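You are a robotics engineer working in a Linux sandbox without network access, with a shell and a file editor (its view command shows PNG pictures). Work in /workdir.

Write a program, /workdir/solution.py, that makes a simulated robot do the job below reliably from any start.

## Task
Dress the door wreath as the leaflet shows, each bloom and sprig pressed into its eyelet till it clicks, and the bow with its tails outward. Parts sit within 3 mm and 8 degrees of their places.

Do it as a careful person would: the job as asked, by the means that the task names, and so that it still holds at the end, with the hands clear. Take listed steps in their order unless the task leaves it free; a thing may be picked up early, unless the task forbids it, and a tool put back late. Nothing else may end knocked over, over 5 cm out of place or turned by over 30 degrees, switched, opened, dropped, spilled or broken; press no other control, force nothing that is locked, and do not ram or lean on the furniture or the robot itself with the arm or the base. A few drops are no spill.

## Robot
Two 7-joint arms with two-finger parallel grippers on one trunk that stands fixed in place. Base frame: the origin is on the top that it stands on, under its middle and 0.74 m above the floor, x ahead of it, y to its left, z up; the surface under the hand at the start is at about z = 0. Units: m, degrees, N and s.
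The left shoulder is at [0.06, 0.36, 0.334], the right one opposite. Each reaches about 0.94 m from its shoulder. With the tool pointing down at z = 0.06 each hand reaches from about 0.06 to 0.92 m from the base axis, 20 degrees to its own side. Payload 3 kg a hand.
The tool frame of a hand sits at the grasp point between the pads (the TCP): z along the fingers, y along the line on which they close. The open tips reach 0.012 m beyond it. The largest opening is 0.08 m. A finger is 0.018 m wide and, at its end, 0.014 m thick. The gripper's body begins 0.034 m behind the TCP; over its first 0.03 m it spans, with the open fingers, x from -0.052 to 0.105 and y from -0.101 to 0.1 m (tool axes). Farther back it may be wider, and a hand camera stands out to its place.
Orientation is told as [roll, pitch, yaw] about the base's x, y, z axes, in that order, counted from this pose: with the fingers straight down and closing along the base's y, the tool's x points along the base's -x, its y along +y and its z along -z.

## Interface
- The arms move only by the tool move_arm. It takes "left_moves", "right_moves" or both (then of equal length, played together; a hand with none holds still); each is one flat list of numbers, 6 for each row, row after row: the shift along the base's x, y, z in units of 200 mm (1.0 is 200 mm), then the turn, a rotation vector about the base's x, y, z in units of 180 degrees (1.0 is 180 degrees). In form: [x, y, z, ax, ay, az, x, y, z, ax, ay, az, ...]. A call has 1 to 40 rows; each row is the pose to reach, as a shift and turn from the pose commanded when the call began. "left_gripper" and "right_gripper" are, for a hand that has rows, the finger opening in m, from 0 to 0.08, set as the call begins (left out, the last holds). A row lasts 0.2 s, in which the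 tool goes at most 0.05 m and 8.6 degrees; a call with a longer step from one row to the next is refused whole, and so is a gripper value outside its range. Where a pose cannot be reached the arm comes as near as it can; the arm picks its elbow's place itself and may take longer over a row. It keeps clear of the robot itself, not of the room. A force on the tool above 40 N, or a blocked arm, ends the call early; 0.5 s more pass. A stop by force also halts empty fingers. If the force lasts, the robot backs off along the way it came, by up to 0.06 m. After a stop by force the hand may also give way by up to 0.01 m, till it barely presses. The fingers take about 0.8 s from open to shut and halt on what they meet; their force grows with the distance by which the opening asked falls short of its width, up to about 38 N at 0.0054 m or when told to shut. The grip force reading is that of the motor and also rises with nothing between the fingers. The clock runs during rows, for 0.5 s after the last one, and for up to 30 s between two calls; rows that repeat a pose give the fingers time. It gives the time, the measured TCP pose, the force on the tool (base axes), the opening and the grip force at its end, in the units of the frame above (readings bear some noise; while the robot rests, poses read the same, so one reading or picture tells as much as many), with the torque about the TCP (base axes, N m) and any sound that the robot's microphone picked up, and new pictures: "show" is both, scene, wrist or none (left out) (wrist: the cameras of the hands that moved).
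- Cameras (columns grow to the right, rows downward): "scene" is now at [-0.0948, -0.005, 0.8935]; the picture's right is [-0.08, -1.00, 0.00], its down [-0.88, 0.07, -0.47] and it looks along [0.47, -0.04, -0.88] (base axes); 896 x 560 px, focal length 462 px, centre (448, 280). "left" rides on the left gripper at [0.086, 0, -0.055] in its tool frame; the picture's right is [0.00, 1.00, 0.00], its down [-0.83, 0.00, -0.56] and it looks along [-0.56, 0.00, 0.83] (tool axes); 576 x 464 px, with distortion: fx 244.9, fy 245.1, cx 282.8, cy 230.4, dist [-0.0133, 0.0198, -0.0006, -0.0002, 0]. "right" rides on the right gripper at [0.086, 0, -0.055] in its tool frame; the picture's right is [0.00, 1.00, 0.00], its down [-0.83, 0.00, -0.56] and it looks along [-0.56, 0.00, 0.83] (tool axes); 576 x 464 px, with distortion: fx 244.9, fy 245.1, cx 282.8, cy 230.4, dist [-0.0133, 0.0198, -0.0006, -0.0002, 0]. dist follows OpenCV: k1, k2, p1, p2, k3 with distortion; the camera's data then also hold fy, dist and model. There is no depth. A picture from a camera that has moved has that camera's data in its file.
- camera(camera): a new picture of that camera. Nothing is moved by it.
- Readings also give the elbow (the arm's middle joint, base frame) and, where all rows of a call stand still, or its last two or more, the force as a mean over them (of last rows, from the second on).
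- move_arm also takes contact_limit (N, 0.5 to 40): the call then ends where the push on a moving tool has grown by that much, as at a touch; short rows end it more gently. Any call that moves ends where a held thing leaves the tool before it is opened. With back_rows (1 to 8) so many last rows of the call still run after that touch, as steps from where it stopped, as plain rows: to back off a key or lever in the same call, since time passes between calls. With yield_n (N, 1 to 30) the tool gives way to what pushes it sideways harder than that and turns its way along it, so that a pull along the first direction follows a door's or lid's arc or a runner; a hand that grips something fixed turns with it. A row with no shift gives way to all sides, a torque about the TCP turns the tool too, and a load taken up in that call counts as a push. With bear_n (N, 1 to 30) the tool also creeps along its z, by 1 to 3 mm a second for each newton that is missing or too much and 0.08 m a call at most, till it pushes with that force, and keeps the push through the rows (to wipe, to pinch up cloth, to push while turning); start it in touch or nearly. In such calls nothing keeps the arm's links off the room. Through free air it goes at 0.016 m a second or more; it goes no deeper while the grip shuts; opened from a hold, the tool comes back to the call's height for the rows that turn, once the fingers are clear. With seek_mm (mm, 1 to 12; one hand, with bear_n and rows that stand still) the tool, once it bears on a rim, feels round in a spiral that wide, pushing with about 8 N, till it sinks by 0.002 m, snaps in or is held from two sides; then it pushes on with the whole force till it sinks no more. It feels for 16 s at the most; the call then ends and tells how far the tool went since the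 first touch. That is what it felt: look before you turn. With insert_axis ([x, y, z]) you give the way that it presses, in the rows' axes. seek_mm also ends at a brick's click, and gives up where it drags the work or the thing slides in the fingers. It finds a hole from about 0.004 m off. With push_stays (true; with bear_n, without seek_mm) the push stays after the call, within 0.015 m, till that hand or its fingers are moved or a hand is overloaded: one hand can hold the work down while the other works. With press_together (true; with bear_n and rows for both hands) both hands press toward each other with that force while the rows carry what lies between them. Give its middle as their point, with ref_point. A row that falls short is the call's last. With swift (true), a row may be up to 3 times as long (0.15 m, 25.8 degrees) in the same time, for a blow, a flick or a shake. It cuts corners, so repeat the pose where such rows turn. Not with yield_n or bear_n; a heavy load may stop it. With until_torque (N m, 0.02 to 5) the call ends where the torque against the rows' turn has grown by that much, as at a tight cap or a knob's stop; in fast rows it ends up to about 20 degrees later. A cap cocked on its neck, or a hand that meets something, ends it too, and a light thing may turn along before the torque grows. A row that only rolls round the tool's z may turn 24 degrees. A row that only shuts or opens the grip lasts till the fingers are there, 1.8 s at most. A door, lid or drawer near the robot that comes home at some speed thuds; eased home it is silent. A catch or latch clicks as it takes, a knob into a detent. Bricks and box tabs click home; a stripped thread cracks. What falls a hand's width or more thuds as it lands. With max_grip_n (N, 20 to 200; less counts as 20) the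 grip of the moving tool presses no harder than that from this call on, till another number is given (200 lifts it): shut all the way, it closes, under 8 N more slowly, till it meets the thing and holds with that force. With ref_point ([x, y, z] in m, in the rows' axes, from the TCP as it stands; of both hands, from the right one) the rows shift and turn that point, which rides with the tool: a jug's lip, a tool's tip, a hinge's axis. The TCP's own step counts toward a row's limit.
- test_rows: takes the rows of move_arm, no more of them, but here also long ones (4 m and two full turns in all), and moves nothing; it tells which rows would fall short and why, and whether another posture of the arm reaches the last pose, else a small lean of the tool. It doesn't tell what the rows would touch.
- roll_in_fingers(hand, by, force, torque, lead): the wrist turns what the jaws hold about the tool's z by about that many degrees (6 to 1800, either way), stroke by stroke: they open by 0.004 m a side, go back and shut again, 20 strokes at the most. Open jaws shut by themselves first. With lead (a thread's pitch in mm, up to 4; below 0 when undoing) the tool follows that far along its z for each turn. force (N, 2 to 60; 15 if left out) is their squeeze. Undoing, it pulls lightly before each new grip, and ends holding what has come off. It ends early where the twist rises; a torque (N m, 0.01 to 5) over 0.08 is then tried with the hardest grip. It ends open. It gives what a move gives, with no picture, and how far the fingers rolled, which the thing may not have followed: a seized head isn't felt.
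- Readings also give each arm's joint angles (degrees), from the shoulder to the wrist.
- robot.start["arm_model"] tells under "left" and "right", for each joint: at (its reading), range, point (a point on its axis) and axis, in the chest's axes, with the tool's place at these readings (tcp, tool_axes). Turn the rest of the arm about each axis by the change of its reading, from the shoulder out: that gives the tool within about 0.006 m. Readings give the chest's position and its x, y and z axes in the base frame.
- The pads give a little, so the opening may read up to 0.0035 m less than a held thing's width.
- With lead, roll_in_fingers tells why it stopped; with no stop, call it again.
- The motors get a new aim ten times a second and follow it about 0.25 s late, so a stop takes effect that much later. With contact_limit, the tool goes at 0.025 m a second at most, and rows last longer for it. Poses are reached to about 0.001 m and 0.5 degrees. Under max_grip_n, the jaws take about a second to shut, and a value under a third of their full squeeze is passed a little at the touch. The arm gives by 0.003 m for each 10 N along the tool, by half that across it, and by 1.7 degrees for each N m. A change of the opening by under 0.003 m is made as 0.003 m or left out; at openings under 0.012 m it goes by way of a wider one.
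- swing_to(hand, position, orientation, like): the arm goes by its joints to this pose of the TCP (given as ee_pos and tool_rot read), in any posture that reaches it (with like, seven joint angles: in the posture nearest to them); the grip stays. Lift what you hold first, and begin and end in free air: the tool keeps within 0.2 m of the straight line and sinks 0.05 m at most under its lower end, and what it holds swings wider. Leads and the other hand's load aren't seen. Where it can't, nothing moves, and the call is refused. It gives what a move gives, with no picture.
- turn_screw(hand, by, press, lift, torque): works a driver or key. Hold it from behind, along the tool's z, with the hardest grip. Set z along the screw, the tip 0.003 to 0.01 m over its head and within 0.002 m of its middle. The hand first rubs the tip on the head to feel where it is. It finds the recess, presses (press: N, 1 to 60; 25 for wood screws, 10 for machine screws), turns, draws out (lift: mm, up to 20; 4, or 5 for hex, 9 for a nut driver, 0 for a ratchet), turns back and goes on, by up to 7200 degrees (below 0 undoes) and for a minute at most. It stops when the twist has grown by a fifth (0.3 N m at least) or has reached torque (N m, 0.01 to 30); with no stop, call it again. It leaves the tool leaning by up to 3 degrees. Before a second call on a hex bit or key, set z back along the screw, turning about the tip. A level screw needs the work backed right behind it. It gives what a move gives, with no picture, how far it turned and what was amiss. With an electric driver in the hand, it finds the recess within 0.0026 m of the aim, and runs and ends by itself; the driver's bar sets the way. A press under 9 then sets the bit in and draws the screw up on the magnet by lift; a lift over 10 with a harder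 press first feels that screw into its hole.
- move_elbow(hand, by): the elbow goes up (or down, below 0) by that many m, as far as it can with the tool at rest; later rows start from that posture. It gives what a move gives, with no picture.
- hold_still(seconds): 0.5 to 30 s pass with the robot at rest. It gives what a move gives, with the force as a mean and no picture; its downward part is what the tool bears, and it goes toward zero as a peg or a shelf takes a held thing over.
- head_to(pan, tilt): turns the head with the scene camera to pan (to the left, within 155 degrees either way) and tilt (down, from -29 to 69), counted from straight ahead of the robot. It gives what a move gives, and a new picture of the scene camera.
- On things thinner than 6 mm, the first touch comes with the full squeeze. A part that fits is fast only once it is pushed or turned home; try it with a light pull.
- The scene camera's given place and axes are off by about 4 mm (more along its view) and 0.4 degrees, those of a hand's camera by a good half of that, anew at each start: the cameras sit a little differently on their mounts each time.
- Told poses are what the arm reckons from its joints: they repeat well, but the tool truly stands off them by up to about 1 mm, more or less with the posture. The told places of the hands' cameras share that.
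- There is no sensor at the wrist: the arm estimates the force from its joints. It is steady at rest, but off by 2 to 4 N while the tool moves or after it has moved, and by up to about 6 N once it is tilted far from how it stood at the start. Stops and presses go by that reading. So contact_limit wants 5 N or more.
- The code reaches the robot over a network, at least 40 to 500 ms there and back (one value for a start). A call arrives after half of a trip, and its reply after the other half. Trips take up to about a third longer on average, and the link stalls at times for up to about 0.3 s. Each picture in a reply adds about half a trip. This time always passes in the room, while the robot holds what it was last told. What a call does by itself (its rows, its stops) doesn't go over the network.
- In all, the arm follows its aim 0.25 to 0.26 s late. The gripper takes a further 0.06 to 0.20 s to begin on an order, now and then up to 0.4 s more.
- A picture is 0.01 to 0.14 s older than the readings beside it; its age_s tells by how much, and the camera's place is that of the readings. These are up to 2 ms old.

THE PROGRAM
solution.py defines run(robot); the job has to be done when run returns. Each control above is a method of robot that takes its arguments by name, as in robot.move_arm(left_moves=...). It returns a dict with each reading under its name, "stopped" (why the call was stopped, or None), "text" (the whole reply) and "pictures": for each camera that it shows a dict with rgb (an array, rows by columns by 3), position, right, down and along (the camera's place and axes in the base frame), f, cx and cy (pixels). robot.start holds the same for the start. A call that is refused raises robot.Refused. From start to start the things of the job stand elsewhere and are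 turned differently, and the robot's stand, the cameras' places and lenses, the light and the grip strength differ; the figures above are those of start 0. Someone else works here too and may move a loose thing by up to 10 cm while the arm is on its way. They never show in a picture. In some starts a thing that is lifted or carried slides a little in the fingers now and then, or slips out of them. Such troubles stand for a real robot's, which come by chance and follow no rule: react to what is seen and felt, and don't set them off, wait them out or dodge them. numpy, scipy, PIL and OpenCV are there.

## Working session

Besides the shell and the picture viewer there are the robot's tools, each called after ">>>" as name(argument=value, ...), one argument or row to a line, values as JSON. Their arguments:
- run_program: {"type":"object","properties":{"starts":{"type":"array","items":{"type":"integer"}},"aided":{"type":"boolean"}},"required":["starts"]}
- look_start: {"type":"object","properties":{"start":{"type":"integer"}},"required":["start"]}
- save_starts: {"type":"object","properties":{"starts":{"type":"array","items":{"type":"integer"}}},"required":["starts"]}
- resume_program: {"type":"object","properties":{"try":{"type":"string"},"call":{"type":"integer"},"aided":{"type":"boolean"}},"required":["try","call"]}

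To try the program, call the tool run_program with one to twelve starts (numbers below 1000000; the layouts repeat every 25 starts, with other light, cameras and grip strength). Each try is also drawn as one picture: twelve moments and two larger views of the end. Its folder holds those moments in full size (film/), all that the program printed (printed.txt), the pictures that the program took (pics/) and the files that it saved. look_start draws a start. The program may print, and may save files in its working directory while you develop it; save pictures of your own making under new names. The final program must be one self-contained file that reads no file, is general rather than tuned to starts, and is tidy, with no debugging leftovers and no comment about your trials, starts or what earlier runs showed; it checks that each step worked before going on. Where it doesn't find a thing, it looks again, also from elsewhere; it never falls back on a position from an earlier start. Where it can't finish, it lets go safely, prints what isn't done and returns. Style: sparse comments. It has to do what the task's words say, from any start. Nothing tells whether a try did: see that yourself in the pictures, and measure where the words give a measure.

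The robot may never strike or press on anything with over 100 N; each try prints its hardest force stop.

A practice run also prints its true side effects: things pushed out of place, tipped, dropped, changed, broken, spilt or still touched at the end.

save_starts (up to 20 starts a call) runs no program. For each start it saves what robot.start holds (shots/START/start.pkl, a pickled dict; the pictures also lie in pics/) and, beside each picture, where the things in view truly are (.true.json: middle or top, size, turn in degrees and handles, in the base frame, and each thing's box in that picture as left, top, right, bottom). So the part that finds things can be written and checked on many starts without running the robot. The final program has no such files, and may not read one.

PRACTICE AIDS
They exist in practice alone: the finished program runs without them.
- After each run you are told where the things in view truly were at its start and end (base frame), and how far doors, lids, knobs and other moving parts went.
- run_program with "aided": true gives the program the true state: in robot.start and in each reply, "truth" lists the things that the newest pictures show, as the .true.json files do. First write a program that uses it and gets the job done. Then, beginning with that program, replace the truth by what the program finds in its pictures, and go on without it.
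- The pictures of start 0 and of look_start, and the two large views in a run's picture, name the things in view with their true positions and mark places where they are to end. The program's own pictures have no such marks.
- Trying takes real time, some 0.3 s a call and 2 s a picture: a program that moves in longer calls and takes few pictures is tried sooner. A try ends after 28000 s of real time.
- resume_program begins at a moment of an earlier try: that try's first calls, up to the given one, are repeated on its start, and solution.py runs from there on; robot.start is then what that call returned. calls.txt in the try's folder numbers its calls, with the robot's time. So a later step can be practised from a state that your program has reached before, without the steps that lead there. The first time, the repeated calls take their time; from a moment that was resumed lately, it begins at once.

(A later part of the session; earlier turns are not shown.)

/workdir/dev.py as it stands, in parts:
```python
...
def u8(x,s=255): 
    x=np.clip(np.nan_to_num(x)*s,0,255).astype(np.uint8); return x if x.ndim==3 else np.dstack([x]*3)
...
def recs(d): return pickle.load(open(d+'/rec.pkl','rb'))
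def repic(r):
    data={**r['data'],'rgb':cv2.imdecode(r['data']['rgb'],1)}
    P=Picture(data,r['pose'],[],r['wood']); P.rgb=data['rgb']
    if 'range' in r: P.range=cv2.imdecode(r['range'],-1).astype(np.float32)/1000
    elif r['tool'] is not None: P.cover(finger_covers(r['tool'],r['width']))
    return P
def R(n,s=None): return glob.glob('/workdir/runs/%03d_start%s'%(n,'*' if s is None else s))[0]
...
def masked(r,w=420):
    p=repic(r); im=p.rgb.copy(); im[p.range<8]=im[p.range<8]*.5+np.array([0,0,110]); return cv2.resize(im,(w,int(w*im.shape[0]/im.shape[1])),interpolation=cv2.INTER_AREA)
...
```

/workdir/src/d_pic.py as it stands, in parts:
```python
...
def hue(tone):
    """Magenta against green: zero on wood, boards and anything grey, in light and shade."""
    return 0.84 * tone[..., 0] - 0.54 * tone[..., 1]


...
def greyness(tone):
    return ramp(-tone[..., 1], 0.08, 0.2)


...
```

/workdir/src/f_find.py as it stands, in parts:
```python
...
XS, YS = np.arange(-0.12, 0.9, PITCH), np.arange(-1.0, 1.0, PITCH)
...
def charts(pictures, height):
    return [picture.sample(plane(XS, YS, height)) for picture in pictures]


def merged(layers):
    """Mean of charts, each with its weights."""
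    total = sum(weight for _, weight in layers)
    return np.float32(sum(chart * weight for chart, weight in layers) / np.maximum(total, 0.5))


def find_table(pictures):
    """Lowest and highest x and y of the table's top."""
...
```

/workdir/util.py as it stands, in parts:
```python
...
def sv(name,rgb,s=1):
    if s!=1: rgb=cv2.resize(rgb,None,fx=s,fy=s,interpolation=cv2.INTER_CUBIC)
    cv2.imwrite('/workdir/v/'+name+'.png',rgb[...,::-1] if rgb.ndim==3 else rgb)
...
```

>>> run_program(
  starts=[71,61,74,80,70,93,63,50,51,53,56,59],
  aided=true,
)

```text
start 71: the program ran to its end; ended at 7 s after 4 calls; force stops 0; side effects: none; picture: runs/029_start71/film.png
truly, at the start (base frame, m): wreath ring middle [0.308, -0.226, 0.01], turned -89.0 degrees; leaf sprig middle [0.281, 0.155, 0.025], turned -158.0 degrees; pompom flower middle [0.279, -0.581, 0.025], turned -92.0 degrees; wreath rose middle [0.207, -0.022, 0.027], turned -90.0 degrees; leaf sprig middle [0.476, 0.144, 0.013], turned -59.0 degrees; wreath rose middle [0.282, -0.509, 0.027], turned -92.0 degrees; pompom flower middle [0.109, 0.018, 0.019], turned -122.0 degrees; wreath rose middle [0.351, 0.122, 0.027], turned -90.0 degrees; leaf sprig middle [0.285, -0.437, 0.025], turned -92.0 degrees; wreath rose middle [0.207, 0.122, 0.027], turned -90.0 degrees; pompom flower middle [0.279, -0.022, 0.025], turned -90.0 degrees; leaf sprig middle [0.354, -0.512, 0.025], turned -92.0 degrees; wreath rose middle [0.279, 0.05, 0.027], turned -90.0 degrees; wreath rose middle [0.357, -0.44, 0.027], turned -92.0 degrees; wreath bow middle [0.413, 0.05, 0.021], turned -90.0 degrees; door wreath leaflet middle [0.577, -0.29, 0.133], turned -89.0 degrees
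truly, at the end (base frame, m): wreath ring middle [0.308, -0.226, 0.01], turned -89.0 degrees; leaf sprig middle [0.281, 0.155, 0.025], turned -158.0 degrees; pompom flower middle [0.279, -0.581, 0.025], turned -92.0 degrees; wreath rose middle [0.207, -0.022, 0.027], turned -90.0 degrees; leaf sprig middle [0.476, 0.144, 0.013], turned -59.0 degrees; wreath rose middle [0.282, -0.509, 0.027], turned -92.0 degrees; pompom flower middle [0.109, 0.018, 0.019], turned -122.0 degrees; wreath rose middle [0.351, 0.122, 0.027], turned -90.0 degrees; leaf sprig middle [0.285, -0.437, 0.025], turned -92.0 degrees; wreath rose middle [0.207, 0.122, 0.027], turned -90.0 degrees; pompom flower middle [0.279, -0.022, 0.025], turned -90.0 degrees; leaf sprig middle [0.354, -0.512, 0.025], turned -92.0 degrees; wreath rose middle [0.279, 0.05, 0.027], turned -90.0 degrees; wreath rose middle [0.357, -0.44, 0.027], turned -92.0 degrees; wreath bow middle [0.413, 0.05, 0.021], turned -90.0 degrees; door wreath leaflet middle [0.577, -0.29, 0.133], turned -89.0 degrees
on.py", line 1795, in run
    try: _run(r)
         ~~~~^^^
  File "solution.py", line 1709, in run
    stage()
    ~~~~~^^
  File "solution.py", line 1691, in dress
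    self.prepare()
    ~~~~~~~~~~~~^^
  File "solution.py", line 1743, in g
    try: out = f(self, *a, **k)
               ~^^^^^^^^^^^^^^^
  File "solution.py", line 1088, in prepare
    self.rest[hand] = space.ranked(pointing((0.27, SHOULDER[hand][1], 0.5), 0, rad(15)))[0][0]
                      ~~~~~~~~~~~~~~~~~~~~~~~~~~~~~~~~~~~~~~~~~~~~~~~~~~~~~~~~~~~~~~~~~~~~~^^^
IndexError: index 0 is out of bounds for axis 0 with size 0

start 61: the program ran to its end; ended at 1007 s after 546 calls; force stops 0; side effects: none; picture: runs/029_start61/film.png
truly, at the start (base frame, m): wreath ring middle [0.326, -0.225, 0.01], turned -90.0 degrees; leaf sprig middle [0.279, 0.122, 0.025], turned -90.0 degrees; pompom flower middle [0.291, -0.58, 0.025], turned -88.0 degrees; wreath rose middle [0.207, -0.022, 0.027], turned -90.0 degrees; leaf sprig middle [0.215, 0.22, 0.018], turned -169.0 degrees; wreath rose middle [0.288, -0.508, 0.027], turned -88.0 degrees; pompom flower middle [0.089, 0.046, 0.019], turned 176.0 degrees; wreath rose middle [0.351, 0.122, 0.027], turned -90.0 degrees; leaf sprig middle [0.286, -0.436, 0.025], turned -88.0 degrees; wreath rose middle [0.089, 0.12, 0.021], turned -150.0 degrees; pompom flower middle [0.279, -0.022, 0.025], turned -90.0 degrees; leaf sprig middle [0.36, -0.506, 0.025], turned -88.0 degrees; wreath rose middle [0.279, 0.05, 0.027], turned -90.0 degrees; wreath rose middle [0.358, -0.434, 0.027], turned -88.0 degrees; wreath bow middle [0.481, 0.108, 0.024], turned -57.0 degrees; door wreath leaflet middle [0.585, -0.225, 0.133], turned -90.0 degrees
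truly, at the end (base frame, m): wreath ring middle [0.324, -0.231, 0.01], turned -87.0 degrees; leaf sprig middle [0.213, -0.3, 0.027], turned 3.0 degrees; wreath rose middle [0.427, -0.246, 0.029], turned 94.0 degrees; pompom flower middle [0.417, -0.166, 0.027], turned 16.0 degrees; wreath rose middle [0.31, -0.118, 0.029], turned -167.0 degrees; leaf sprig middle [0.351, -0.116, 0.027], turned -100.0 degrees; wreath rose middle [0.392, -0.315, 0.029], turned 1.0 degrees; pompom flower middle [0.268, -0.119, 0.027], turned -147.0 degrees; wreath rose middle [0.247, -0.324, 0.029], turned -58.0 degrees; leaf sprig middle [0.363, -0.344, 0.027], turned -131.0 degrees; wreath rose middle [0.426, -0.207, 0.029], turned 106.0 degrees; pompom flower middle [0.28, -0.349, 0.027], turned -155.0 degrees; wreath rose middle [0.384, -0.141, 0.029], turned 97.0 degrees; leaf sprig middle [0.207, -0.174, 0.027], turned -122.0 degrees; wreath rose middle [0.321, -0.346, 0.029], turned -178.0 degrees; pompom flower middle [0.423, -0.287, 0.027], turned 149.0 degrees
Setback: the pink rose is not where it was seen

start 74: the program ran to its end; ended at 889 s after 519 calls; force stops 0; side effects: none; picture: runs/029_start74/film.png
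truly, at the start (base frame, m): wreath ring middle [0.348, -0.181, 0.01], turned -91.0 degrees; leaf sprig middle [0.334, 0.269, 0.018], turned -12.0 degrees; wreath rose middle [0.257, -0.378, 0.027], turned -90.0 degrees; pompom flower middle [0.329, -0.522, 0.025], turned -90.0 degrees; wreath rose middle [0.257, 0.028, 0.027], turned -90.0 degrees; leaf sprig middle [0.401, 0.1, 0.025], turned -90.0 degrees; wreath rose middle [0.329, -0.45, 0.027], turned -90.0 degrees; pompom flower middle [0.091, 0.052, 0.019], turned 145.0 degrees; wreath rose middle [0.401, 0.172, 0.027], turned -90.0 degrees; leaf sprig middle [0.329, -0.378, 0.025], turned -90.0 degrees; wreath rose middle [0.166, 0.108, 0.021], turned -31.0 degrees; pompom flower middle [0.329, 0.028, 0.025], turned -90.0 degrees; leaf sprig middle [0.401, -0.45, 0.025], turned -90.0 degrees; wreath rose middle [0.329, 0.1, 0.027], turned -90.0 degrees; wreath rose middle [0.401, -0.378, 0.027], turned -90.0 degrees; wreath bow middle [0.463, 0.1, 0.021], turned -90.0 degrees
truly, at the end (base frame, m): wreath ring middle [0.349, -0.188, 0.01], turned -91.0 degrees; leaf sprig middle [0.384, -0.074, 0.027], turned 0.0 degrees; wreath rose middle [0.452, -0.208, 0.029], turned -10.0 degrees; pompom flower middle [0.445, -0.249, 0.027], turned -15.0 degrees; wreath rose middle [0.34, -0.301, 0.029], turned -161.0 degrees; leaf sprig middle [0.236, -0.123, 0.027], turned -79.0 degrees; wreath rose middle [0.342, -0.073, 0.029], turned -91.0 degrees; pompom flower middle [0.301, -0.072, 0.027], turned -179.0 degrees; wreath rose middle [0.267, -0.275, 0.029], turned 173.0 degrees; leaf sprig middle [0.381, -0.302, 0.027], turned 157.0 degrees; wreath rose middle [0.452, -0.169, 0.029], turned -85.0 degrees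; pompom flower middle [0.446, -0.128, 0.027], turned -1.0 degrees; wreath rose middle [0.414, -0.101, 0.029], turned 159.0 degrees; leaf sprig middle [0.234, -0.249, 0.027], turned 68.0 degrees; wreath rose middle [0.412, -0.275, 0.029], turned -157.0 degrees; pompom flower middle [0.298, -0.302, 0.027], turned -138.0 degrees
Setback: the sprig is not in the fingers
Setback: the right hand does not get down to the pompom

start 80: the program ran to its end; ended at 999 s after 496 calls; force stops 0; side effects: none; picture: runs/029_start80/film.png
truly, at the start (base frame, m): wreath ring middle [0.309, -0.23, 0.01], turned -92.0 degrees; leaf sprig middle [0.279, 0.127, 0.025], turned -88.0 degrees; pompom flower middle [0.282, -0.585, 0.025], turned -89.0 degrees; wreath rose middle [0.212, -0.019, 0.027], turned -88.0 degrees; leaf sprig middle [0.416, -0.055, 0.013], turned 158.0 degrees; wreath rose middle [0.28, -0.513, 0.027], turned -89.0 degrees; pompom flower middle [0.061, 0.07, 0.019], turned -105.0 degrees; wreath rose middle [0.351, 0.13, 0.027], turned -88.0 degrees; leaf sprig middle [0.344, -0.637, 0.013], turned 174.0 degrees; wreath rose middle [0.207, 0.125, 0.027], turned -88.0 degrees; pompom flower middle [0.284, -0.017, 0.025], turned -88.0 degrees; leaf sprig middle [0.352, -0.512, 0.025], turned -89.0 degrees; wreath rose middle [0.282, 0.055, 0.027], turned -88.0 degrees; wreath rose middle [0.35, -0.44, 0.027], turned -89.0 degrees; wreath bow middle [0.416, 0.06, 0.021], turned -88.0 degrees; door wreath leaflet middle [0.586, -0.174, 0.133], turned -91.0 degrees
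truly, at the end (base frame, m): wreath ring middle [0.3, -0.235, 0.01], turned -94.0 degrees; leaf sprig middle [0.182, -0.29, 0.027], turned -7.0 degrees; wreath rose middle [0.404, -0.223, 0.029], turned 173.0 degrees; pompom flower middle [0.392, -0.302, 0.027], turned -80.0 degrees; wreath rose middle [0.358, -0.326, 0.029], turned -117.0 degrees; leaf sprig middle [0.341, -0.124, 0.027], turned -177.0 degrees; wreath rose middle [0.3, -0.121, 0.029], turned 35.0 degrees; pompom flower middle [0.4, -0.182, 0.027], turned 154.0 degrees; wreath rose middle [0.401, -0.262, 0.029], turned -50.0 degrees; leaf sprig middle [0.325, -0.352, 0.027], turned 65.0 degrees; wreath rose middle [0.225, -0.141, 0.029], turned 10.0 degrees; pompom flower middle [0.259, -0.117, 0.027], turned -128.0 degrees; wreath rose middle [0.37, -0.153, 0.029], turned -50.0 degrees; leaf sprig middle [0.191, -0.165, 0.027], turned 157.0 degrees; wreath rose middle [0.284, -0.348, 0.029], turned 7.0 degrees; pompom flower middle [0.242, -0.347, 0.027], turned 84.0 degrees

start 70: the program ran to its end; ended at 864 s after 447 calls; force stops 0; side effects: none; picture: runs/029_start70/film.png
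truly, at the start (base frame, m): wreath ring middle [0.371, 0.133, 0.01], turned -90.0 degrees; leaf sprig middle [0.321, 0.568, 0.018], turned 42.0 degrees; wreath rose middle [0.257, -0.078, 0.027], turned -90.0 degrees; pompom flower middle [0.329, -0.222, 0.025], turned -90.0 degrees; wreath rose middle [0.262, 0.323, 0.027], turned -89.0 degrees; leaf sprig middle [0.406, 0.396, 0.025], turned -89.0 degrees; wreath rose middle [0.329, -0.15, 0.027], turned -90.0 degrees; pompom flower middle [0.262, 0.395, 0.025], turned -89.0 degrees; wreath rose middle [0.405, 0.468, 0.027], turned -89.0 degrees; leaf sprig middle [0.329, -0.078, 0.025], turned -90.0 degrees; pompom flower middle [0.334, 0.324, 0.025], turned -89.0 degrees; wreath rose middle [0.257, -0.222, 0.027], turned -90.0 degrees; leaf sprig middle [0.401, -0.15, 0.025], turned -90.0 degrees; wreath rose middle [0.334, 0.396, 0.027], turned -89.0 degrees; pompom flower middle [0.183, -0.126, 0.019], turned -84.0 degrees; wreath rose middle [0.401, -0.078, 0.027], turned -90.0 degrees
truly, at the end (base frame, m): wreath ring middle [0.373, 0.135, 0.01], turned -90.0 degrees; leaf sprig middle [0.406, 0.02, 0.027], turned -137.0 degrees; wreath rose middle [0.476, 0.115, 0.029], turned 140.0 degrees; pompom flower middle [0.469, 0.195, 0.027], turned -144.0 degrees; wreath rose middle [0.437, 0.048, 0.029], turned -19.0 degrees; leaf sprig middle [0.259, 0.198, 0.027], turned 94.0 degrees; wreath rose middle [0.437, 0.222, 0.029], turned -177.0 degrees; pompom flower middle [0.469, 0.074, 0.027], turned -4.0 degrees; wreath rose middle [0.291, 0.046, 0.029], turned 118.0 degrees; leaf sprig middle [0.259, 0.072, 0.027], turned 41.0 degrees; wreath rose middle [0.476, 0.154, 0.029], turned -34.0 degrees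; pompom flower middle [0.323, 0.25, 0.027], turned 148.0 degrees; wreath rose middle [0.365, 0.021, 0.029], turned 9.0 degrees; leaf sprig middle [0.406, 0.249, 0.027], turned 37.0 degrees; wreath rose middle [0.365, 0.249, 0.029], turned -149.0 degrees; pompom flower middle [0.323, 0.02, 0.027], turned -109.0 degrees

start 93: the program ran to its end; ended at 883 s after 446 calls; force stops 0; side effects: none; picture: runs/029_start93/film.png
truly, at the start (base frame, m): wreath ring middle [0.33, 0.027, 0.01], turned -85.0 degrees; leaf sprig middle [0.329, 0.372, 0.025], turned -90.0 degrees; wreath rose middle [0.257, -0.178, 0.027], turned -90.0 degrees; pompom flower middle [0.329, -0.322, 0.025], turned -90.0 degrees; wreath rose middle [0.257, 0.228, 0.027], turned -90.0 degrees; leaf sprig middle [0.401, 0.3, 0.025], turned -90.0 degrees; wreath rose middle [0.329, -0.25, 0.027], turned -90.0 degrees; pompom flower middle [0.257, 0.3, 0.025], turned -90.0 degrees; wreath rose middle [0.401, 0.372, 0.027], turned -90.0 degrees; leaf sprig middle [0.329, -0.178, 0.025], turned -90.0 degrees; wreath rose middle [0.175, 0.325, 0.021], turned -134.0 degrees; pompom flower middle [0.329, 0.228, 0.025], turned -90.0 degrees; wreath rose middle [0.167, -0.273, 0.021], turned -88.0 degrees; leaf sprig middle [0.404, -0.37, 0.013], turned 165.0 degrees; wreath rose middle [0.329, 0.3, 0.027], turned -90.0 degrees; pompom flower middle [0.19, -0.199, 0.019], turned 27.0 degrees
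truly, at the end (base frame, m): wreath ring middle [0.326, 0.031, 0.01], turned -85.0 degrees; leaf sprig middle [0.207, 0.083, 0.027], turned -49.0 degrees; wreath rose middle [0.238, 0.112, 0.029], turned -153.0 degrees; pompom flower middle [0.287, -0.088, 0.027], turned -66.0 degrees; wreath rose middle [0.398, -0.05, 0.029], turned -176.0 degrees; leaf sprig middle [0.349, 0.148, 0.027], turned 41.0 degrees; wreath rose middle [0.308, 0.144, 0.029], turned -53.0 degrees; pompom flower middle [0.267, 0.141, 0.027], turned -93.0 degrees; wreath rose middle [0.253, -0.065, 0.029], turned 9.0 degrees; leaf sprig middle [0.218, -0.042, 0.027], turned -125.0 degrees; wreath rose middle [0.427, 0.06, 0.029], turned 45.0 degrees; pompom flower middle [0.428, -0.021, 0.027], turned -171.0 degrees; wreath rose middle [0.328, -0.084, 0.029], turned -152.0 degrees; leaf sprig middle [0.37, -0.08, 0.027], turned 91.0 degrees; wreath rose middle [0.383, 0.123, 0.029], turned -109.0 degrees; pompom flower middle [0.417, 0.1, 0.027], turned -33.0 degrees
Setback: the red rose is not where it was seen

start 63: the program ran to its end; ended at 894 s after 493 calls; force stops 0; side effects: none; picture: runs/029_start63/film.png
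truly, at the start (base frame, m): wreath ring middle [0.355, 0.122, 0.01], turned -88.0 degrees; wreath rose middle [0.257, -0.078, 0.027], turned -90.0 degrees; pompom flower middle [0.329, -0.222, 0.025], turned -90.0 degrees; wreath rose middle [0.259, 0.333, 0.027], turned -91.0 degrees; leaf sprig middle [0.405, 0.402, 0.025], turned -91.0 degrees; wreath rose middle [0.329, -0.15, 0.027], turned -90.0 degrees; pompom flower middle [0.261, 0.405, 0.025], turned -91.0 degrees; wreath rose middle [0.406, 0.474, 0.027], turned -91.0 degrees; leaf sprig middle [0.329, -0.078, 0.025], turned -90.0 degrees; pompom flower middle [0.331, 0.332, 0.025], turned -91.0 degrees; wreath rose middle [0.167, -0.124, 0.021], turned 100.0 degrees; leaf sprig middle [0.401, -0.15, 0.025], turned -90.0 degrees; wreath rose middle [0.333, 0.404, 0.027], turned -91.0 degrees; pompom flower middle [0.181, -0.223, 0.019], turned 124.0 degrees; wreath rose middle [0.401, -0.078, 0.027], turned -90.0 degrees; wreath bow middle [0.467, 0.401, 0.021], turned -91.0 degrees
truly, at the end (base frame, m): wreath ring middle [0.355, 0.122, 0.01], turned -88.0 degrees; leaf sprig middle [0.392, 0.008, 0.027], turned -61.0 degrees; wreath rose middle [0.272, 0.208, 0.029], turned -154.0 degrees; pompom flower middle [0.45, 0.185, 0.027], turned -36.0 degrees; wreath rose middle [0.35, 0.008, 0.029], turned -80.0 degrees; leaf sprig middle [0.243, 0.056, 0.027], turned -154.0 degrees; wreath rose middle [0.422, 0.037, 0.029], turned 4.0 degrees; pompom flower middle [0.454, 0.064, 0.027], turned -22.0 degrees; wreath rose middle [0.458, 0.144, 0.029], turned -141.0 degrees; leaf sprig middle [0.386, 0.237, 0.027], turned -25.0 degrees; wreath rose middle [0.459, 0.105, 0.029], turned -7.0 degrees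; pompom flower middle [0.303, 0.236, 0.027], turned -47.0 degrees; wreath rose middle [0.417, 0.21, 0.029], turned 138.0 degrees; leaf sprig middle [0.24, 0.182, 0.027], turned 15.0 degrees; wreath rose middle [0.344, 0.235, 0.029], turned -154.0 degrees; pompom flower middle [0.309, 0.005, 0.027], turned 39.0 degrees

start 50: the program ran to its end; ended at 870 s after 498 calls; force stops 0; side effects: none; picture: runs/029_start50/film.png
truly, at the start (base frame, m): wreath ring middle [0.337, 0.011, 0.01], turned -91.0 degrees; leaf sprig middle [0.342, 0.468, 0.018], turned -111.0 degrees; wreath rose middle [0.259, -0.181, 0.027], turned -90.0 degrees; pompom flower middle [0.33, -0.325, 0.025], turned -90.0 degrees; wreath rose middle [0.259, 0.227, 0.027], turned -90.0 degrees; leaf sprig middle [0.403, 0.299, 0.025], turned -90.0 degrees; wreath rose middle [0.33, -0.253, 0.027], turned -90.0 degrees; pompom flower middle [0.259, 0.299, 0.025], turned -90.0 degrees; wreath rose middle [0.403, 0.371, 0.027], turned -90.0 degrees; leaf sprig middle [0.264, -0.423, 0.018], turned -143.0 degrees; wreath rose middle [0.161, 0.269, 0.021], turned 74.0 degrees; pompom flower middle [0.331, 0.227, 0.025], turned -90.0 degrees; wreath rose middle [0.186, -0.301, 0.021], turned 152.0 degrees; leaf sprig middle [0.402, -0.254, 0.025], turned -90.0 degrees; wreath rose middle [0.331, 0.299, 0.027], turned -90.0 degrees; pompom flower middle [0.176, -0.225, 0.019], turned 13.0 degrees
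truly, at the end (base frame, m): wreath ring middle [0.336, 0.011, 0.01], turned -91.0 degrees; leaf sprig middle [0.371, 0.125, 0.027], turned -169.0 degrees; wreath rose middle [0.439, -0.01, 0.029], turned 27.0 degrees; pompom flower middle [0.432, -0.051, 0.027], turned -69.0 degrees; wreath rose middle [0.33, 0.125, 0.029], turned -70.0 degrees; leaf sprig middle [0.223, 0.075, 0.027], turned -14.0 degrees; wreath rose middle [0.402, 0.097, 0.029], turned -117.0 degrees; pompom flower middle [0.434, 0.07, 0.027], turned -161.0 degrees; wreath rose middle [0.254, -0.076, 0.029], turned -172.0 degrees; leaf sprig middle [0.368, -0.104, 0.027], turned -134.0 degrees; wreath rose middle [0.439, 0.029, 0.029], turned 49.0 degrees; pompom flower middle [0.288, 0.127, 0.027], turned -159.0 degrees; wreath rose middle [0.326, -0.103, 0.029], turned 115.0 degrees; leaf sprig middle [0.221, -0.05, 0.027], turned 6.0 degrees; wreath rose middle [0.399, -0.077, 0.029], turned -63.0 degrees; pompom flower middle [0.285, -0.104, 0.027], turned -90.0 degrees

start 51: the program ran to its end; ended at 887 s after 453 calls; force stops 0; side effects: none; picture: runs/029_start51/film.png
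truly, at the start (base frame, m): wreath ring middle [0.353, -0.165, 0.01], turned -90.0 degrees; leaf sprig middle [0.334, 0.182, 0.025], turned -86.0 degrees; wreath rose middle [0.257, -0.378, 0.027], turned -90.0 degrees; pompom flower middle [0.329, -0.522, 0.025], turned -90.0 degrees; wreath rose middle [0.271, 0.034, 0.027], turned -86.0 degrees; leaf sprig middle [0.41, 0.114, 0.025], turned -86.0 degrees; wreath rose middle [0.329, -0.45, 0.027], turned -90.0 degrees; pompom flower middle [0.18, 0.16, 0.019], turned 38.0 degrees; wreath rose middle [0.406, 0.186, 0.027], turned -86.0 degrees; leaf sprig middle [0.329, -0.378, 0.025], turned -90.0 degrees; wreath rose middle [0.135, 0.071, 0.021], turned -49.0 degrees; pompom flower middle [0.343, 0.038, 0.025], turned -86.0 degrees; wreath rose middle [0.257, -0.522, 0.027], turned -90.0 degrees; leaf sprig middle [0.436, -0.556, 0.024], turned 17.0 degrees; wreath rose middle [0.338, 0.11, 0.027], turned -86.0 degrees; wreath rose middle [0.401, -0.378, 0.027], turned -90.0 degrees
truly, at the end (base frame, m): wreath ring middle [0.353, -0.17, 0.01], turned -91.0 degrees; leaf sprig middle [0.386, -0.285, 0.027], turned -62.0 degrees; wreath rose middle [0.271, -0.258, 0.029], turned -127.0 degrees; pompom flower middle [0.449, -0.231, 0.027], turned -113.0 degrees; wreath rose middle [0.419, -0.084, 0.029], turned -147.0 degrees; leaf sprig middle [0.239, -0.232, 0.027], turned -153.0 degrees; wreath rose middle [0.417, -0.257, 0.029], turned 20.0 degrees; pompom flower middle [0.305, -0.054, 0.027], turned 96.0 degrees; wreath rose middle [0.457, -0.151, 0.029], turned -42.0 degrees; leaf sprig middle [0.24, -0.106, 0.027], turned -82.0 degrees; wreath rose middle [0.456, -0.191, 0.029], turned 158.0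 degrees; pompom flower middle [0.303, -0.285, 0.027], turned -128.0 degrees; wreath rose middle [0.344, -0.284, 0.029], turned 4.0 degrees; leaf sprig middle [0.388, -0.056, 0.027], turned 145.0 degrees; wreath rose middle [0.346, -0.056, 0.029], turned -164.0 degrees; pompom flower middle [0.45, -0.11, 0.027], turned 178.0 degrees
Setback: the right arm was stopped on its way

start 53: the program ran to its end; ended at 908 s after 431 calls; force stops 0; side effects: none; picture: runs/029_start53/film.png
truly, at the start (base frame, m): wreath ring middle [0.34, -0.082, 0.01], turned -95.0 degrees; leaf sprig middle [0.329, 0.272, 0.025], turned -90.0 degrees; wreath rose middle [0.262, -0.285, 0.027], turned -92.0 degrees; pompom flower middle [0.328, -0.432, 0.025], turned -92.0 degrees; wreath rose middle [0.257, 0.128, 0.027], turned -90.0 degrees; leaf sprig middle [0.401, 0.2, 0.025], turned -90.0 degrees; wreath rose middle [0.331, -0.36, 0.027], turned -92.0 degrees; pompom flower middle [0.105, 0.223, 0.019], turned 51.0 degrees; wreath rose middle [0.401, 0.272, 0.027], turned -90.0 degrees; leaf sprig middle [0.334, -0.288, 0.025], turned -92.0 degrees; wreath rose middle [0.257, 0.272, 0.027], turned -90.0 degrees; pompom flower middle [0.329, 0.128, 0.025], turned -90.0 degrees; leaf sprig middle [0.403, -0.363, 0.025], turned -92.0 degrees; wreath rose middle [0.329, 0.2, 0.027], turned -90.0 degrees; pompom flower middle [0.259, -0.357, 0.025], turned -92.0 degrees; wreath rose middle [0.406, -0.291, 0.027], turned -92.0 degrees
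truly, at the end (base frame, m): wreath ring middle [0.336, -0.083, 0.01], turned -95.0 degrees; leaf sprig middle [0.228, -0.01, 0.027], turned -38.0 degrees; wreath rose middle [0.44, -0.073, 0.029], turned -162.0 degrees; pompom flower middle [0.426, -0.153, 0.027], turned 66.0 degrees; wreath rose middle [0.338, 0.031, 0.029], turned -90.0 degrees; leaf sprig middle [0.217, -0.135, 0.027], turned -131.0 degrees; wreath rose middle [0.317, -0.196, 0.029], turned -87.0 degrees; pompom flower middle [0.438, -0.032, 0.027], turned 158.0 degrees; wreath rose middle [0.247, -0.164, 0.029], turned -72.0 degrees; leaf sprig middle [0.38, 0.027, 0.027], turned -140.0 degrees; wreath rose middle [0.263, 0.012, 0.029], turned -44.0 degrees; pompom flower middle [0.297, 0.036, 0.027], turned -52.0 degrees; wreath rose middle [0.408, -0.003, 0.029], turned 34.0 degrees; leaf sprig middle [0.358, -0.2, 0.027], turned -12.0 degrees; wreath rose middle [0.392, -0.176, 0.029], turned -28.0 degrees; pompom flower middle [0.276, -0.193, 0.027], turned -91.0 degrees

start 56: the program ran to its end; ended at 951 s after 469 calls; force stops 0; side effects: none; picture: runs/029_start56/film.png
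truly, at the start (base frame, m): wreath ring middle [0.356, -0.176, 0.01], turned -97.0 degrees; leaf sprig middle [0.329, 0.172, 0.025], turned -90.0 degrees; wreath rose middle [0.271, -0.381, 0.027], turned -93.0 degrees; pompom flower middle [0.336, -0.528, 0.025], turned -93.0 degrees; wreath rose middle [0.257, 0.028, 0.027], turned -90.0 degrees; leaf sprig middle [0.401, 0.1, 0.025], turned -90.0 degrees; wreath rose middle [0.339, -0.457, 0.027], turned -93.0 degrees; pompom flower middle [0.089, 0.059, 0.019], turned -118.0 degrees; wreath rose middle [0.401, 0.172, 0.027], turned -90.0 degrees; leaf sprig middle [0.343, -0.385, 0.025], turned -93.0 degrees; wreath rose middle [0.208, 0.169, 0.021], turned -179.0 degrees; pompom flower middle [0.329, 0.028, 0.025], turned -90.0 degrees; wreath rose middle [0.194, -0.523, 0.021], turned 110.0 degrees; leaf sprig middle [0.411, -0.46, 0.025], turned -93.0 degrees; wreath rose middle [0.329, 0.1, 0.027], turned -90.0 degrees; pompom flower middle [0.173, -0.456, 0.019], turned 147.0 degrees
truly, at the end (base frame, m): wreath ring middle [0.363, -0.184, 0.01], turned -95.0 degrees; leaf sprig middle [0.386, -0.301, 0.027], turned -109.0 degrees; wreath rose middle [0.274, -0.265, 0.029], turned -125.0 degrees; pompom flower middle [0.323, -0.065, 0.027], turned 10.0 degrees; wreath rose middle [0.345, -0.297, 0.029], turned -174.0 degrees; leaf sprig middle [0.254, -0.112, 0.027], turned -86.0 degrees; wreath rose middle [0.364, -0.07, 0.029], turned -5.0 degrees; pompom flower middle [0.464, -0.132, 0.027], turned -16.0 degrees; wreath rose middle [0.289, -0.089, 0.029], turned -141.0 degrees; leaf sprig middle [0.406, -0.073, 0.027], turned -134.0 degrees; wreath rose middle [0.467, -0.174, 0.029], turned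 141.0 degrees; pompom flower middle [0.303, -0.295, 0.027], turned 178.0 degrees; wreath rose middle [0.434, -0.103, 0.029], turned 59.0 degrees; leaf sprig middle [0.244, -0.237, 0.027], turned -158.0 degrees; wreath rose middle [0.419, -0.276, 0.029], turned -111.0 degrees; pompom flower middle [0.454, -0.253, 0.027], turned 75.0 degrees

start 59: the program ran to its end; ended at 822 s after 467 calls; force stops 0; side effects: none; picture: runs/029_start59/film.png
truly, at the start (base frame, m): wreath ring middle [0.35, 0.011, 0.01], turned -90.0 degrees; leaf sprig middle [0.348, 0.412, 0.013], turned -14.0 degrees; wreath rose middle [0.257, -0.178, 0.027], turned -90.0 degrees; pompom flower middle [0.329, -0.322, 0.025], turned -90.0 degrees; wreath rose middle [0.254, 0.227, 0.027], turned -93.0 degrees; leaf sprig middle [0.401, 0.291, 0.025], turned -93.0 degrees; wreath rose middle [0.329, -0.25, 0.027], turned -90.0 degrees; pompom flower middle [0.18, 0.331, 0.014], turned -109.0 degrees; wreath rose middle [0.404, 0.363, 0.027], turned -93.0 degrees; leaf sprig middle [0.329, -0.178, 0.025], turned -90.0 degrees; wreath rose middle [0.261, 0.37, 0.027], turned -93.0 degrees; pompom flower middle [0.325, 0.223, 0.025], turned -93.0 degrees; wreath rose middle [0.257, -0.322, 0.027], turned -90.0 degrees; leaf sprig middle [0.401, -0.25, 0.025], turned -90.0 degrees; wreath rose middle [0.329, 0.295, 0.027], turned -93.0 degrees; pompom flower middle [0.183, -0.23, 0.019], turned 140.0 degrees
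truly, at the end (base frame, m): wreath ring middle [0.347, 0.005, 0.01], turned -90.0 degrees; leaf sprig middle [0.38, -0.109, 0.027], turned 12.0 degrees; wreath rose middle [0.266, -0.083, 0.029], turned -144.0 degrees; pompom flower middle [0.443, 0.066, 0.027], turned -124.0 degrees; wreath rose middle [0.339, -0.109, 0.029], turned -60.0 degrees; leaf sprig middle [0.233, -0.058, 0.027], turned -164.0 degrees; wreath rose middle [0.411, 0.092, 0.029], turned -142.0 degrees; pompom flower middle [0.443, -0.055, 0.027], turned 95.0 degrees; wreath rose middle [0.45, -0.014, 0.029], turned -173.0 degrees; leaf sprig middle [0.38, 0.12, 0.027], turned -94.0 degrees; wreath rose middle [0.45, 0.025, 0.029], turned -171.0 degrees; pompom flower middle [0.297, 0.12, 0.027], turned -92.0 degrees; wreath rose middle [0.411, -0.082, 0.029], turned -54.0 degrees; leaf sprig middle [0.233, 0.068, 0.027], turned -130.0 degrees; wreath rose middle [0.339, 0.119, 0.029], turned -1.0 degrees; pompom flower middle [0.297, -0.11, 0.027], turned -111.0 degrees
```

```bash
cd /workdir; ./S 29; cat runs/029_start71/dev.txt | head -30 | cut -c1-200; ls runs/029_start71 runs/029_start71/pics; python - <<'E'
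from dev import *
rs=recs(R(29,71)); print(len(rs))
p=repic(rs[0]); print(find_table([p]), p.wood)
tone,shown=charts([p],0.0)[0]
wood = merged([((1 - greyness(tone)) * (np.abs(hue(tone)) < 0.15), shown)])
sv('a',np.hstack([masked(rs[0],896)[:510],u8(wood)[::-1,::-1]]))
E
```

```text
== 029_start50 17 seated; seeks 1; downs 3; refused 2; END t 869.9 calls 498
== 029_start51 17 seated; seeks 2; downs 0; refused 0; END t 887.1 calls 453
   #277 ! swing_to ['heard: thud', 'stopped (right hand): the held thing left the tool; the commanded pose is now the measured one
#277 t554 enter: Setback the right arm was stopped on its way
== 029_start53 17 seated; seeks 1; downs 0; refused 2; END t 908.0 calls 431
== 029_start56 17 seated; seeks 2; downs 2; refused 5; END t 950.8 calls 469
== 029_start59 17 seated; seeks 4; downs 2; refused 0; END t 821.5 calls 467
== 029_start61 17 seated; seeks 4; downs 3; refused 4; END t 1007.0 calls 546
#429 t801 fit_next: Setback the pink rose is not where it was seen
== 029_start63 17 seated; seeks 1; downs 3; refused 1; END t 894.1 calls 493
== 029_start70 17 seated; seeks 1; downs 1; refused 2; END t 863.8 calls 447
== 029_start71 0 seated; seeks 0; downs 0; refused 0; END t 6.8 calls 4
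IndexError: index 0 is out of bounds for axis 0 with size 0
IndexError: list index out of range
== 029_start74 17 seated; seeks 1; downs 2; refused 6; END t 888.9 calls 519
   #89 ! move_arm ['stopped in row 4 (right hand): the held thing left the tool; the commanded pose is now the measured one']
#89 t199 fit_next: Setback the sprig is not in the fingers
#328 t582 fit_next: Setback the right hand does not get down to the pompom
== 029_start80 17 seated; seeks 4; downs 2; refused 2; END t 998.3 calls 496
== 029_start93 17 seated; seeks 2; downs 0; refused 3; END t 882.4 calls 446
#150 t324 measure: Setback the red rose is not where it was seen
Traceback (most recent call last):
  File "solution.py", line 1795, in run
    try: _run(r)
         ~~~~^^^
  File "solution.py", line 1709, in run
    stage()
    ~~~~~^^
  File "solution.py", line 1691, in dress
    self.prepare()
    ~~~~~~~~~~~~^^
  File "solution.py", line 1743, in g
    try: out = f(self, *a, **k)
               ~^^^^^^^^^^^^^^^
  File "solution.py", line 1088, in prepare
    self.rest[hand] = space.ranked(pointing((0.27, SHOULDER[hand][1], 0.5), 0, rad(15)))[0][0]
                      ~~~~~~~~~~~~~~~~~~~~~~~~~~~~~~~~~~~~~~~~~~~~~~~~~~~~~~~~~~~~~~~~~~~~~^^^
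IndexError: index 0 is out of bounds for axis 0 with size 0

Traceback (most recent call last):
  File "solution.py", line 1798, in run
    J = JOBS[0]; J.survey(); o = r.head_to(pan=0, tilt=65); rows = []
        ~~~~^^^
IndexError: list index out of range

END t 6.8 calls 4
runs/029_start71:
calls.txt
dev.txt
film
film.png
pics
printed.txt
rec.pkl
solution.py

runs/029_start71/pics:
000_left.json
000_left.png
000_right.json
000_right.png
000_scene.json
000_scene.png
001_scene.json
001_scene.png
1
[[-0.11  -0.406]
 [ 0.778  0.43 ]] [0.1206 0.308  4.706 ]
```

View /workdir/v/a.png

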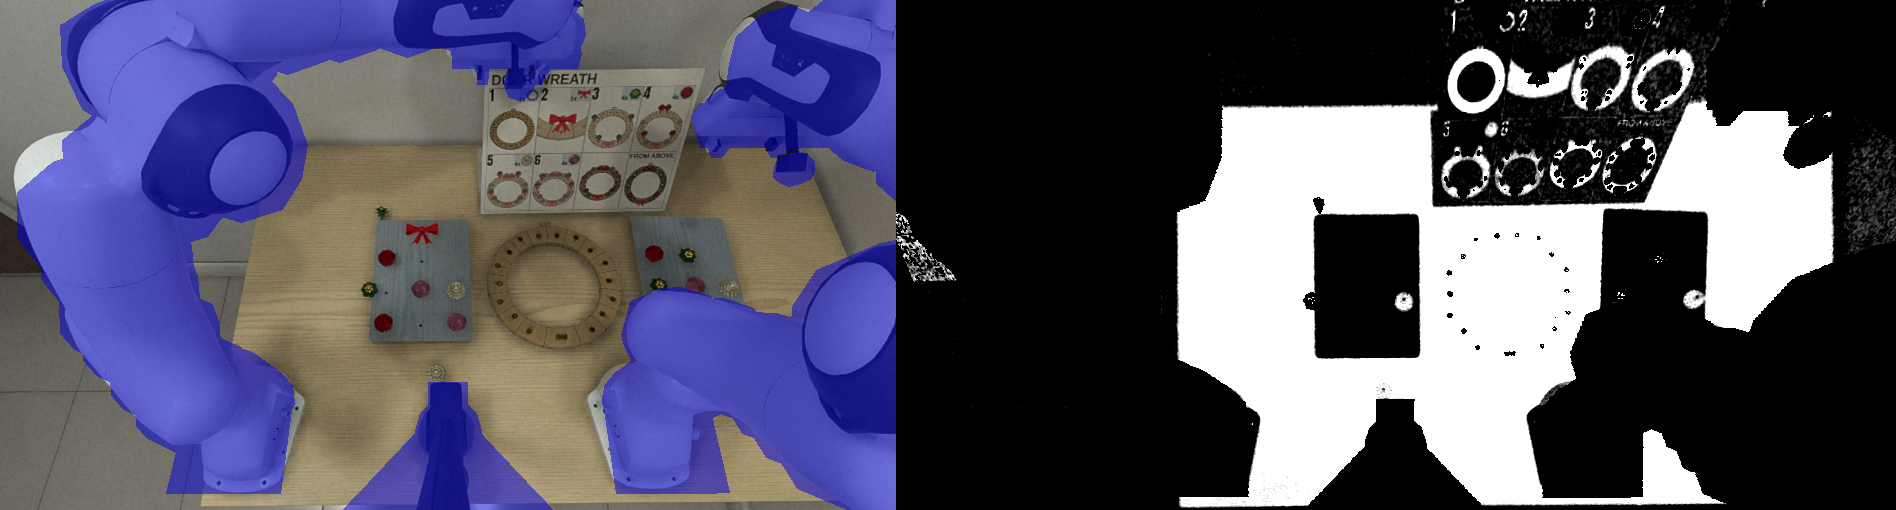

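```bash
cd /workdir; cat > t8.py <<'E'
from dev import *
def best_span(profile):
    sums = np.cumsum(profile)
    end = (sums - np.minimum.accumulate(sums)).argmax()
    return np.s_[sums[:end + 1].argmin() + 1:end + 1]
def new_table(pictures):
    wood = merged([((1 - greyness(tone)) * (np.abs(hue(tone)) < 0.15) - 0.4, shown) for tone, shown in charts(pictures, 0.0)]) - 0.002
    rows = (XS > 0) & (XS < 0.5)
    for _ in range(2):
        columns = best_span(wood[rows].sum(0))
        rows = best_span(wood[:, columns].sum(1))
    return np.c_[XS[rows][[0, -1]], YS[columns][[0, -1]]]
for d in sorted(glob.glob('runs/02[6-9]_start*'),key=lambda d:int(d.split('start')[1])%25):
    try: rs=recs(d)
    except Exception as e: continue
    ps=[repic(r) for r in rs[:4]]
    f=lambda t:'%4d %4d %4d'%(t[1,0]*1e3,t[0,1]*1e3,t[1,1]*1e3)
    print(d[5:],'|',f(find_table(ps[:1])),'|',f(new_table(ps[:1])),*(('||',f(find_table(ps[1:])),'|',f(new_table(ps[1:])),int(new_table(ps[1:])[0,0]*1e3)) if len(ps)>1 else ()))
E
python t8.py
```

```text
026_start0 |  738 -617  686 |  738 -621  688 ||  736 -629  676 |  736 -635  678 -61
028_start25 |  730 -625  676 |  732 -629  680 ||  730 -627  676 |  734 -631  678 -67
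029_start50 |  870 -619  688 |  740 -627  692 ||  732 -625  674 |  728 -627  676 -65
027_start26 |  730 -827  470 |  730 -835  474 ||  732 -829  476 |  734 -833  480 -63
029_start51 |  742 -827  472 |  744 -835  476 ||  736 -827  474 |  742 -831  478 -57
026_start2 |  844 -835  472 |  730 -841  476 ||  732 -819  478 |  734 -823  482 -69
026_start3 |  860 -731  582 |  746 -735  586 ||  740 -733  576 |  742 -737  586 -63
029_start53 |  822 -717  564 |  720 -723  568 ||  722 -723  572 |  720 -727  580 -67
028_start29 |  876 -641  680 |  754 -645  686 ||  746 -633  674 |  752 -641  678 -61
026_start4 |  846 -637  666 |  742 -641  672 ||  734 -633  672 |  734 -637  678 -61
027_start30 |  684 -887  422 |  684 -895  424 ||  682 -877  422 |  686 -879  426 -115
029_start80 |  680 -837  424 |  682 -865  428 ||  680 -865  426 |  682 -881  428 -107
026_start5 |  684 -847  432 |  686 -867  436 ||  684 -867  426 |  686 -873  430 -113
028_start55 |  690 -881  418 |  690 -889  422 ||  686 -881  420 |  688 -887  426 -107
026_start6 |  732 -823  478 |  732 -833  480 ||  728 -827  470 |  728 -829  474 -65
029_start56 |  738 -831  470 |  736 -837  478 ||  736 -827  474 |  738 -831  478 -65
028_start32 |  750 -823  478 |  752 -835  482 ||  744 -829  476 |  748 -833  480 -53
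027_start32 |  750 -823  478 |  752 -835  482 ||  744 -829  476 |  748 -833  480 -53
027_start33 |  734 -809  476 |  736 -831  480 ||  732 -825  476 |  736 -827  478 -63
029_start59 |  868 -629  676 |  740 -635  682 ||  736 -627  680 |  738 -631  682 -65
026_start9 |  834 -611  672 |  718 -617  678 ||  720 -623  670 |  720 -631  674 -69
027_start35 |  736 -767  472 |  738 -835  476 ||  775 -819  474 |  738 -823  478 -63
028_start36 |  680 -839  438 |  682 -853  440 ||  676 -863  428 |  680 -877  434 -113
029_start61 |  684 -883  422 |  686 -889  424 ||  682 -877  422 |  686 -885  426 -113
026_start11 |  694 -791  424 |  696 -885  428 ||  688 -875  426 |  692 -883  430 -107
027_start37 |  872 -613  696 |  750 -617  700 ||  742 -623  684 |  740 -631  686 -57
029_start63 |  734 -527  340 |  728 -533  770 ||  726 -529  772 |  730 -531  776 -63
026_start13 |  728 -523  342 |  730 -525  780 ||  728 -527  774 |  732 -535  778 -63
027_start39 |  842 -725  572 |  730 -729  578 ||  728 -727  576 |  730 -731  580 -67
027_start40 |  812 -515  780 |  720 -519  784 ||  726 -521  778 |  728 -529  780 -71
027_start41 |  858 -731  566 |  734 -737  572 ||  732 -731  572 |  732 -733  578 -65
027_start42 |  850 -621  676 |  734 -625  682 ||  730 -623  674 |  732 -625  678 -63
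027_start43 |  740 -617  686 |  740 -623  690 ||  732 -625  674 |  734 -631  674 -63
026_start18 |  838 -623  666 |  726 -629  670 ||  724 -625  670 |  726 -629  674 -67
028_start68 |  732 -607  686 |  734 -613  690 ||  730 -621  680 |  732 -627  684 -63
029_start93 |  740 -633  676 |  742 -637  680 ||  736 -629  672 |  740 -635  676 -63
026_start19 |  844 -611  680 |  724 -615  684 ||  724 -623  676 |  726 -631  680 -67
028_start44 |  732 -625  676 |  732 -631  682 ||  732 -627  678 |  734 -631  682 -67
028_start45 |  840 -523  768 |  716 -529  772 ||  718 -527  770 |  718 -529  774 -75
029_start70 |  868 -523  780 |  740 -529  784 ||  734 -529  772 |  736 -535  776 -61
027_start45 |  840 -523  768 |  716 -529  772 ||  718 -527  770 |  718 -531  774 -75
029_start71 |  778 -405  430 |  686 -873  436
026_start21 |  676 -497  428 |  678 -885  432 ||  682 -883  424 |  682 -887  428 -118
028_start46 |  688 -705  430 |  692 -889  434 ||  682 -881  426 |  688 -889  432 -115
028_start47 |  738 -523  784 |  740 -531  790 ||  732 -527  776 |  734 -531  778 -65
028_start48 |  852 -729  574 |  734 -735  580 ||  730 -727  576 |  732 -731  580 -67
028_start49 |  740 -807  470 |  740 -831  476 ||  734 -827  474 |  736 -831  478 -55
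029_start74 |  732 -805  474 |  734 -825  480 ||  732 -823  478 |  734 -827  480 -63
```

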